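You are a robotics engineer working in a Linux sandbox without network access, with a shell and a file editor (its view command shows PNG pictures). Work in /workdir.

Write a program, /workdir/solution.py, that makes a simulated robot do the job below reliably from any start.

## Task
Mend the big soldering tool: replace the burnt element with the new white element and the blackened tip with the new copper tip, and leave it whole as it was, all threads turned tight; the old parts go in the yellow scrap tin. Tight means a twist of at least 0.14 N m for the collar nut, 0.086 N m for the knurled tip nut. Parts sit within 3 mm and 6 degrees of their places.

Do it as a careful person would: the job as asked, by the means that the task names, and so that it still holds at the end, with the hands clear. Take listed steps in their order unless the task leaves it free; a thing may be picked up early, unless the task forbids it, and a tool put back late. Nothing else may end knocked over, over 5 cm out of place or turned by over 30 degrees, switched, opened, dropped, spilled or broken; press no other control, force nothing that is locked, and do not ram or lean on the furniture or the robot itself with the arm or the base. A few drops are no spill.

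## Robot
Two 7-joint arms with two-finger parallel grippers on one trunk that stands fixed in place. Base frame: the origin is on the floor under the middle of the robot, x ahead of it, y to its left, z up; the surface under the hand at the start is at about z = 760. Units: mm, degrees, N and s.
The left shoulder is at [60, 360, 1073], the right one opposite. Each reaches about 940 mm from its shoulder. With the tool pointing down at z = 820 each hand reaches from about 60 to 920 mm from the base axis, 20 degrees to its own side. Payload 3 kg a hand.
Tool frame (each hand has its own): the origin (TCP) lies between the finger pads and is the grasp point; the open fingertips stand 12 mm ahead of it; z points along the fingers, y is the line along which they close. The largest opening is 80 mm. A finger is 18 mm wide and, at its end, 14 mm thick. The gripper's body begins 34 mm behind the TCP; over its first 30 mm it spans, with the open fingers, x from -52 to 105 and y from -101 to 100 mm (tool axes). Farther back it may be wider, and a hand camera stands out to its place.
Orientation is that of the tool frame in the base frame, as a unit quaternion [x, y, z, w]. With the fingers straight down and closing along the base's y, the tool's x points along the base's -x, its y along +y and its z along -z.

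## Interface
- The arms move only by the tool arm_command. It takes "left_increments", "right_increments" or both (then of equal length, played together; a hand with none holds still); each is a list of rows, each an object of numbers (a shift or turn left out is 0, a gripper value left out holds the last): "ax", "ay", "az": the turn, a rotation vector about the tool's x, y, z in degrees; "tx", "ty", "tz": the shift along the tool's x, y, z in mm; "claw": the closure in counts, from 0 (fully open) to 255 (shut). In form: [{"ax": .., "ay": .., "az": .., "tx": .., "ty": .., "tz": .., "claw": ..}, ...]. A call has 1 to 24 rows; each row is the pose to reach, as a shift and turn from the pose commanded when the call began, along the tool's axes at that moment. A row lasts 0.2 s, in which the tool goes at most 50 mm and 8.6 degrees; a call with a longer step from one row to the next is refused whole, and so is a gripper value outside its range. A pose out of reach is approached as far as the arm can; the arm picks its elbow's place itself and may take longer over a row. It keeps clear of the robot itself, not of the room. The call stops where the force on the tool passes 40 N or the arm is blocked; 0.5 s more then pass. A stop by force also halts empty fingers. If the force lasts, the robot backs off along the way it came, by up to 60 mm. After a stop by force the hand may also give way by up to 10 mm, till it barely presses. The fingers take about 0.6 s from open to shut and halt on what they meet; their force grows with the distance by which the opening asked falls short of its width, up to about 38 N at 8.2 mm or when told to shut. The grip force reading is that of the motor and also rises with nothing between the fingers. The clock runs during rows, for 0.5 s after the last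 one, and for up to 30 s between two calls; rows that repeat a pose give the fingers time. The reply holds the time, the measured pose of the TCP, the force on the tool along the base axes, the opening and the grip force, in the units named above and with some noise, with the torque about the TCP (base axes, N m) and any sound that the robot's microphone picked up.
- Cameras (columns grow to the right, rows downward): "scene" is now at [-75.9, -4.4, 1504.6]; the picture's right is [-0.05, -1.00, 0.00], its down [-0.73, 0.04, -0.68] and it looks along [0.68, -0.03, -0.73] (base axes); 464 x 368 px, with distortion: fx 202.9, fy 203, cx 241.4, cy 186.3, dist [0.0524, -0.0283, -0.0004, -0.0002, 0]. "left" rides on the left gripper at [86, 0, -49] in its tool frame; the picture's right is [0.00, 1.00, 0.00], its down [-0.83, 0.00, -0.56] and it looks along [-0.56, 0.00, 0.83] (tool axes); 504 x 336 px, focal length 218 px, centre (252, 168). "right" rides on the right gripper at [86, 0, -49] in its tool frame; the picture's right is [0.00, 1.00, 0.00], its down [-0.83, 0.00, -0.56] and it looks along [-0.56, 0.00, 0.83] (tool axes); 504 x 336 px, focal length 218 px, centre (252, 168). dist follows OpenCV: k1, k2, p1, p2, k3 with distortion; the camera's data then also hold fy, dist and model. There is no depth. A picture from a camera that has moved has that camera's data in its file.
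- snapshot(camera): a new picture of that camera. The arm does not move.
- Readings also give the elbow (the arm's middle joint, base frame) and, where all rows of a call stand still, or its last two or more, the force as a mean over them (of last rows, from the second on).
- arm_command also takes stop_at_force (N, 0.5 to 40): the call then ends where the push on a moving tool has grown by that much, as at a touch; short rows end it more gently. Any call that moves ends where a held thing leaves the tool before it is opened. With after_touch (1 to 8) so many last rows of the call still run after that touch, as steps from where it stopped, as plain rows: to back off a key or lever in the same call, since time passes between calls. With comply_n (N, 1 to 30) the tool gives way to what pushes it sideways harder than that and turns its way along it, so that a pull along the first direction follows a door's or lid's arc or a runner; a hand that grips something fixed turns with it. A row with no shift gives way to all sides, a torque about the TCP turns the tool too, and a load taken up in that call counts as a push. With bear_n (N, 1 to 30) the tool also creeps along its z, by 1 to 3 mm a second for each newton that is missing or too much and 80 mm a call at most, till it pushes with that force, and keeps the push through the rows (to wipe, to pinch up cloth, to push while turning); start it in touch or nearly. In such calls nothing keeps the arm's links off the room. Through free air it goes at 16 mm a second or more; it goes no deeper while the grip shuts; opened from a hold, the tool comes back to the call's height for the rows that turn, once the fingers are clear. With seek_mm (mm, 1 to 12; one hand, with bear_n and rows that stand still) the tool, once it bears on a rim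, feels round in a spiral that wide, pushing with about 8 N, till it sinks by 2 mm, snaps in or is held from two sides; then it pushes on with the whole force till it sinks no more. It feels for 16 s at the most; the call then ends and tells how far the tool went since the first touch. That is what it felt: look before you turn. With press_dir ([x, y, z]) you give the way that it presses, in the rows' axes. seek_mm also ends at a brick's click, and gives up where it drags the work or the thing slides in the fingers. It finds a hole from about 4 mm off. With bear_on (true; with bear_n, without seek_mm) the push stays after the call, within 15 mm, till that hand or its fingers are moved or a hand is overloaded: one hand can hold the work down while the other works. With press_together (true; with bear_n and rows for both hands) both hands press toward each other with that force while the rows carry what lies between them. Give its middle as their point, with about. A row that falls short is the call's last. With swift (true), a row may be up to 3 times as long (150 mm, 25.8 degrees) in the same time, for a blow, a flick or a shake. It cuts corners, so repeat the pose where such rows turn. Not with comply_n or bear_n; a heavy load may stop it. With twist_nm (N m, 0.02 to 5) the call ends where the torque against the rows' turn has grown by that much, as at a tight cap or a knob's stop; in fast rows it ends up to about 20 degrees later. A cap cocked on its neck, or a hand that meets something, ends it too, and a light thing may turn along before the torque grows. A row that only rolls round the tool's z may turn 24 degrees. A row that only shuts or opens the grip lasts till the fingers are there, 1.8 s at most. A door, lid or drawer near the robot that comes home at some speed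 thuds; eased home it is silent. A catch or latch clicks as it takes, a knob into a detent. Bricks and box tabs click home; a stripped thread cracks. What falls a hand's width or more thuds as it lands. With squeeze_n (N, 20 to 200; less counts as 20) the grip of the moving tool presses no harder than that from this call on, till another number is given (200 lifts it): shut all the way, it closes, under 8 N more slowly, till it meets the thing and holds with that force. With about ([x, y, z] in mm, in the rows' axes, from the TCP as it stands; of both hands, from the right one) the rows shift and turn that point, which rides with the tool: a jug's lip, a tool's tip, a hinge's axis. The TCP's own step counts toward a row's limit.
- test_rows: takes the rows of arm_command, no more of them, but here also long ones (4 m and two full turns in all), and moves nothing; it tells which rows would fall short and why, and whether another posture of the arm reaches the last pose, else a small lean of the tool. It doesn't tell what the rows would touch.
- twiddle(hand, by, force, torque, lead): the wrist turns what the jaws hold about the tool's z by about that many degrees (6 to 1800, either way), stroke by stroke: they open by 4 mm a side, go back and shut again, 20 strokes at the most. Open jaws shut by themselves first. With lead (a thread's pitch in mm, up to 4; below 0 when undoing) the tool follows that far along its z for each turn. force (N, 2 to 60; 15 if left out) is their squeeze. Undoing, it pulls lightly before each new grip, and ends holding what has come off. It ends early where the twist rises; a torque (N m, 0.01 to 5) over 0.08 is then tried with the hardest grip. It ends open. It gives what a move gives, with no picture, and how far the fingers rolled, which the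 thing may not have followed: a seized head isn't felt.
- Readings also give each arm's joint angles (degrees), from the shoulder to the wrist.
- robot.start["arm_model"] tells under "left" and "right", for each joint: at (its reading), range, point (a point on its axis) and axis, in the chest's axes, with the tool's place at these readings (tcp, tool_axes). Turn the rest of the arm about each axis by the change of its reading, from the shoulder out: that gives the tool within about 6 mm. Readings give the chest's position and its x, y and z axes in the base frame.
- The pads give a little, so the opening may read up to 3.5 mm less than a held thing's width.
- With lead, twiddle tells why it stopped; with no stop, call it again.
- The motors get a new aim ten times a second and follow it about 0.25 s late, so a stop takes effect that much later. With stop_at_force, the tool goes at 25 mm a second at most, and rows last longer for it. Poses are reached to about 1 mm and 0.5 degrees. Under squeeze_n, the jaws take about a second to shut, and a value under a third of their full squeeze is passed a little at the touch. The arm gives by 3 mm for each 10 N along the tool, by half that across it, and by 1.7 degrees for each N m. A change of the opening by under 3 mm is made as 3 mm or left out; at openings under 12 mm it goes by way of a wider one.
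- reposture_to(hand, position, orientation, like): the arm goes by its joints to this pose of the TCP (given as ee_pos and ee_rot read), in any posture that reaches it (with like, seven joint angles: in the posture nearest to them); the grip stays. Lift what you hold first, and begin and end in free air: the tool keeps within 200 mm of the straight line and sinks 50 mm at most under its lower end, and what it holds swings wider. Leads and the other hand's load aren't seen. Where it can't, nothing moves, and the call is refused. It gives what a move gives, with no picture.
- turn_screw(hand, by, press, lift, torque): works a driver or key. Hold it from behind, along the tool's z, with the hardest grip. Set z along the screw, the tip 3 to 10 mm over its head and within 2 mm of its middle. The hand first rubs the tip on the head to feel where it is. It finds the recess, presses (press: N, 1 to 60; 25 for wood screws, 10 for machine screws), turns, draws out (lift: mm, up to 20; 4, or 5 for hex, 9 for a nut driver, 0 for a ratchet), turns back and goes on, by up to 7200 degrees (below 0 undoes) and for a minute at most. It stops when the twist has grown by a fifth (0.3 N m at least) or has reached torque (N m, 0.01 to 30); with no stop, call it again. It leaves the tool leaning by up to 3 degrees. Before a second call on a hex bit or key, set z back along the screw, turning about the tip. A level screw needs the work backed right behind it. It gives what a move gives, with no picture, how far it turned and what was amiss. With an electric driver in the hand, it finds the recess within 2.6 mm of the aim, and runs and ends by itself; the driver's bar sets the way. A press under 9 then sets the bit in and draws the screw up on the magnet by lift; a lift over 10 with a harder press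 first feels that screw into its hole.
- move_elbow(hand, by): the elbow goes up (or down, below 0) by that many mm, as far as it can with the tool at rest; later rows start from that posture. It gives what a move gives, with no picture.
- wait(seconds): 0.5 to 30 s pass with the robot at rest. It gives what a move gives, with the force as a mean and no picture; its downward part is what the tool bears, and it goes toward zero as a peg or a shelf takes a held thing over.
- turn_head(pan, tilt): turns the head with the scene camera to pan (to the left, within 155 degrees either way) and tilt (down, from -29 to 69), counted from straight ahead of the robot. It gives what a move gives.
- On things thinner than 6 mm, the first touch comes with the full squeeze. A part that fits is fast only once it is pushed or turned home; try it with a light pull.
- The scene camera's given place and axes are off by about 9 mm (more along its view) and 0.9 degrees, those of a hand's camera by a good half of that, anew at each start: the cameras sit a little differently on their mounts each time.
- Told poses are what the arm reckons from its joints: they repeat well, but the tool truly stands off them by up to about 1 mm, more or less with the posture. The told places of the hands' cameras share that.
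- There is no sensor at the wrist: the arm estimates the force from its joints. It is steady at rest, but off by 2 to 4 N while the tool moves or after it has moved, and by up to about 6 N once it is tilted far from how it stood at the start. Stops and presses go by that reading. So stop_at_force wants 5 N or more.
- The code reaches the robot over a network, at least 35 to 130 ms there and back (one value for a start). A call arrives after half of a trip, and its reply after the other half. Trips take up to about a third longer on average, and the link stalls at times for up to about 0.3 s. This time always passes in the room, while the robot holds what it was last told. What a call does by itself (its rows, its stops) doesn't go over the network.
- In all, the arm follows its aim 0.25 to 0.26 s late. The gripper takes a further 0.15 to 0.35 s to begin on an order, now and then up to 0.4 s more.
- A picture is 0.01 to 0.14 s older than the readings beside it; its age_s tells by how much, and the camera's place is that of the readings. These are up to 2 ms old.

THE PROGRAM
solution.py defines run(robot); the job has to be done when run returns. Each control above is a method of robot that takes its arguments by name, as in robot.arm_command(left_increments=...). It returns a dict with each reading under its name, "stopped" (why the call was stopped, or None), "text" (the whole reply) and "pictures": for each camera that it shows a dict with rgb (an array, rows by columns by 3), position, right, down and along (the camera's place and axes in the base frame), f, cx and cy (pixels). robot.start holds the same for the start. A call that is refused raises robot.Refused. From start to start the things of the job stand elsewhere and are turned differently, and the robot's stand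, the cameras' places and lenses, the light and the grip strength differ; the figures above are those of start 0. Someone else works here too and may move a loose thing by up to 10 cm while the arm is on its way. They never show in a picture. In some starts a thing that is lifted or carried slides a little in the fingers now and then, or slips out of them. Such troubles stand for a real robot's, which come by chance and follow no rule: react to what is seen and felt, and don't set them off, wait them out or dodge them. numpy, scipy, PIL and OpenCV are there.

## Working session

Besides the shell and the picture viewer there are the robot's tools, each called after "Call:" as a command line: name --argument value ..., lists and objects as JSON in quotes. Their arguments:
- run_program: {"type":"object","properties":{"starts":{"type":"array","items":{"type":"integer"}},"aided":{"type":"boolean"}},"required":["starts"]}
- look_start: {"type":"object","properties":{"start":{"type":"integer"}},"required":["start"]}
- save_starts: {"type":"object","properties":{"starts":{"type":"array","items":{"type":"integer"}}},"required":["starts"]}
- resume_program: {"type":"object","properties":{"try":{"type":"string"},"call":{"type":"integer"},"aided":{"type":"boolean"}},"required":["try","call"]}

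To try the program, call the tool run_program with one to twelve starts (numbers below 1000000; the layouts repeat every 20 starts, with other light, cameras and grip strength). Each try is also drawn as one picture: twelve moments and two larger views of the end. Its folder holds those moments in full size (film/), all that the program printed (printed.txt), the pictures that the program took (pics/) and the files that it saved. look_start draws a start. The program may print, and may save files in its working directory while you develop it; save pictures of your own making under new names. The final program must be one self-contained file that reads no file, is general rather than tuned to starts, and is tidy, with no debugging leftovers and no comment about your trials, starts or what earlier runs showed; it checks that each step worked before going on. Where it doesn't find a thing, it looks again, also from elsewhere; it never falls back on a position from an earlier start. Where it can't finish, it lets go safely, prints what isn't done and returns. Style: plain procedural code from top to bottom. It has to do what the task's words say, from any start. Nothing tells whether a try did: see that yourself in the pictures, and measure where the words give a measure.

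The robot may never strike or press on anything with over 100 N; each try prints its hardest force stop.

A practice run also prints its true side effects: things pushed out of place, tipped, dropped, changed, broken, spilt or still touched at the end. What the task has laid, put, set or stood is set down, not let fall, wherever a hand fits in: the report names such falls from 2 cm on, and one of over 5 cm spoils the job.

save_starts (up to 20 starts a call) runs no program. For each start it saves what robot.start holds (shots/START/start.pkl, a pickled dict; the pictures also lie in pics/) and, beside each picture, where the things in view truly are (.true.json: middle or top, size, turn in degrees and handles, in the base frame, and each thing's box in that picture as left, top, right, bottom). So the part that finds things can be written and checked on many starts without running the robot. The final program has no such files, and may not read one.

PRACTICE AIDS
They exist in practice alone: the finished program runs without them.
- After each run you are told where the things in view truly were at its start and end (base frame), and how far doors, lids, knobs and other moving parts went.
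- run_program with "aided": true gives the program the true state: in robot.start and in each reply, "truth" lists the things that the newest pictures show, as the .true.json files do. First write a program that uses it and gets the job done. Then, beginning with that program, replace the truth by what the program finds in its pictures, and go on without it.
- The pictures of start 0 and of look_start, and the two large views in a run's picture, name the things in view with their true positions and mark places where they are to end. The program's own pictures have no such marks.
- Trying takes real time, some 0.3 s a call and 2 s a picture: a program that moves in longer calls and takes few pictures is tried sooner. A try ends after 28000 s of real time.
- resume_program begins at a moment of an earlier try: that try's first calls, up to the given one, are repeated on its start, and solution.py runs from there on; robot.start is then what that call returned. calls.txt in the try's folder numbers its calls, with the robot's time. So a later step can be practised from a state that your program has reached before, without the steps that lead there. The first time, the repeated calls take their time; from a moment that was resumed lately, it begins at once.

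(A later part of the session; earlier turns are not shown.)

View /tmp/m_slips.png

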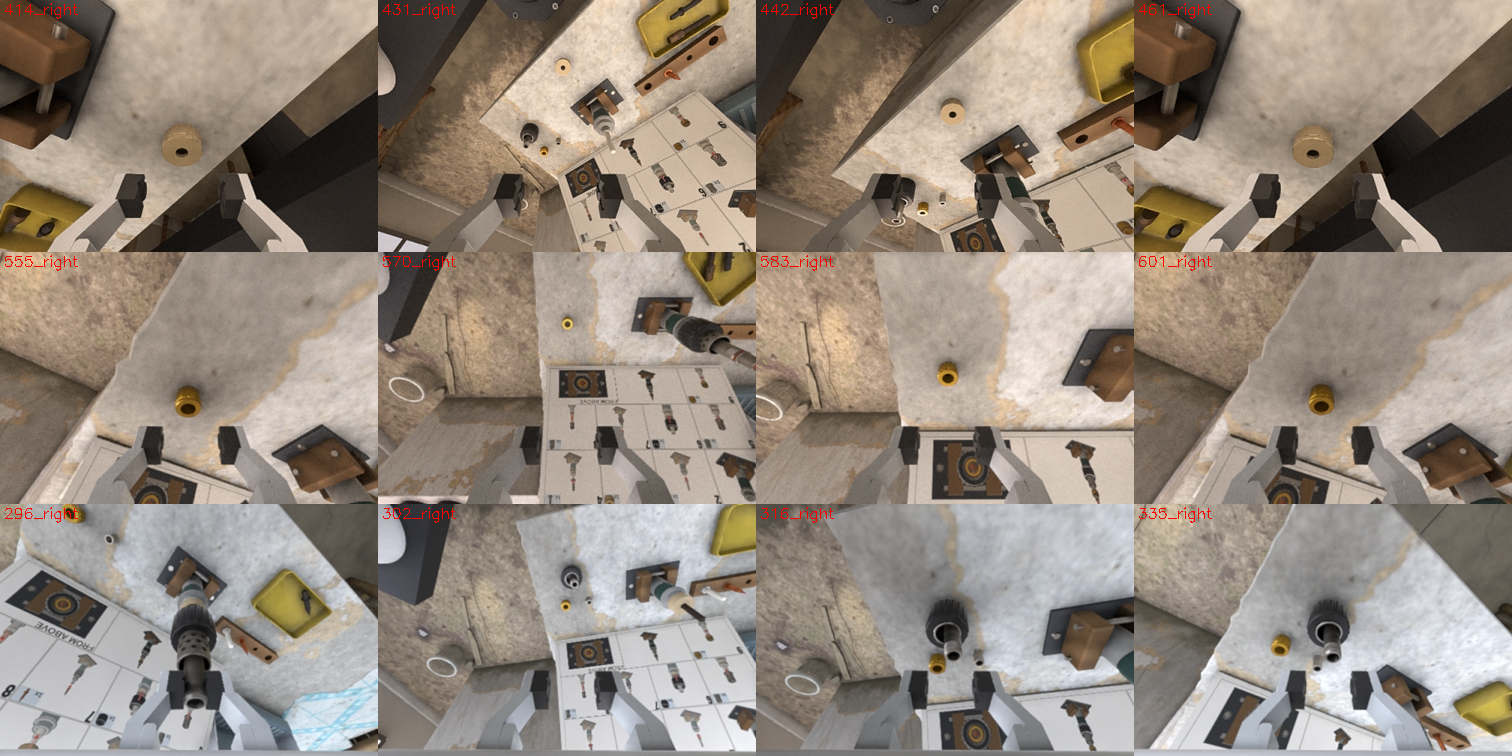

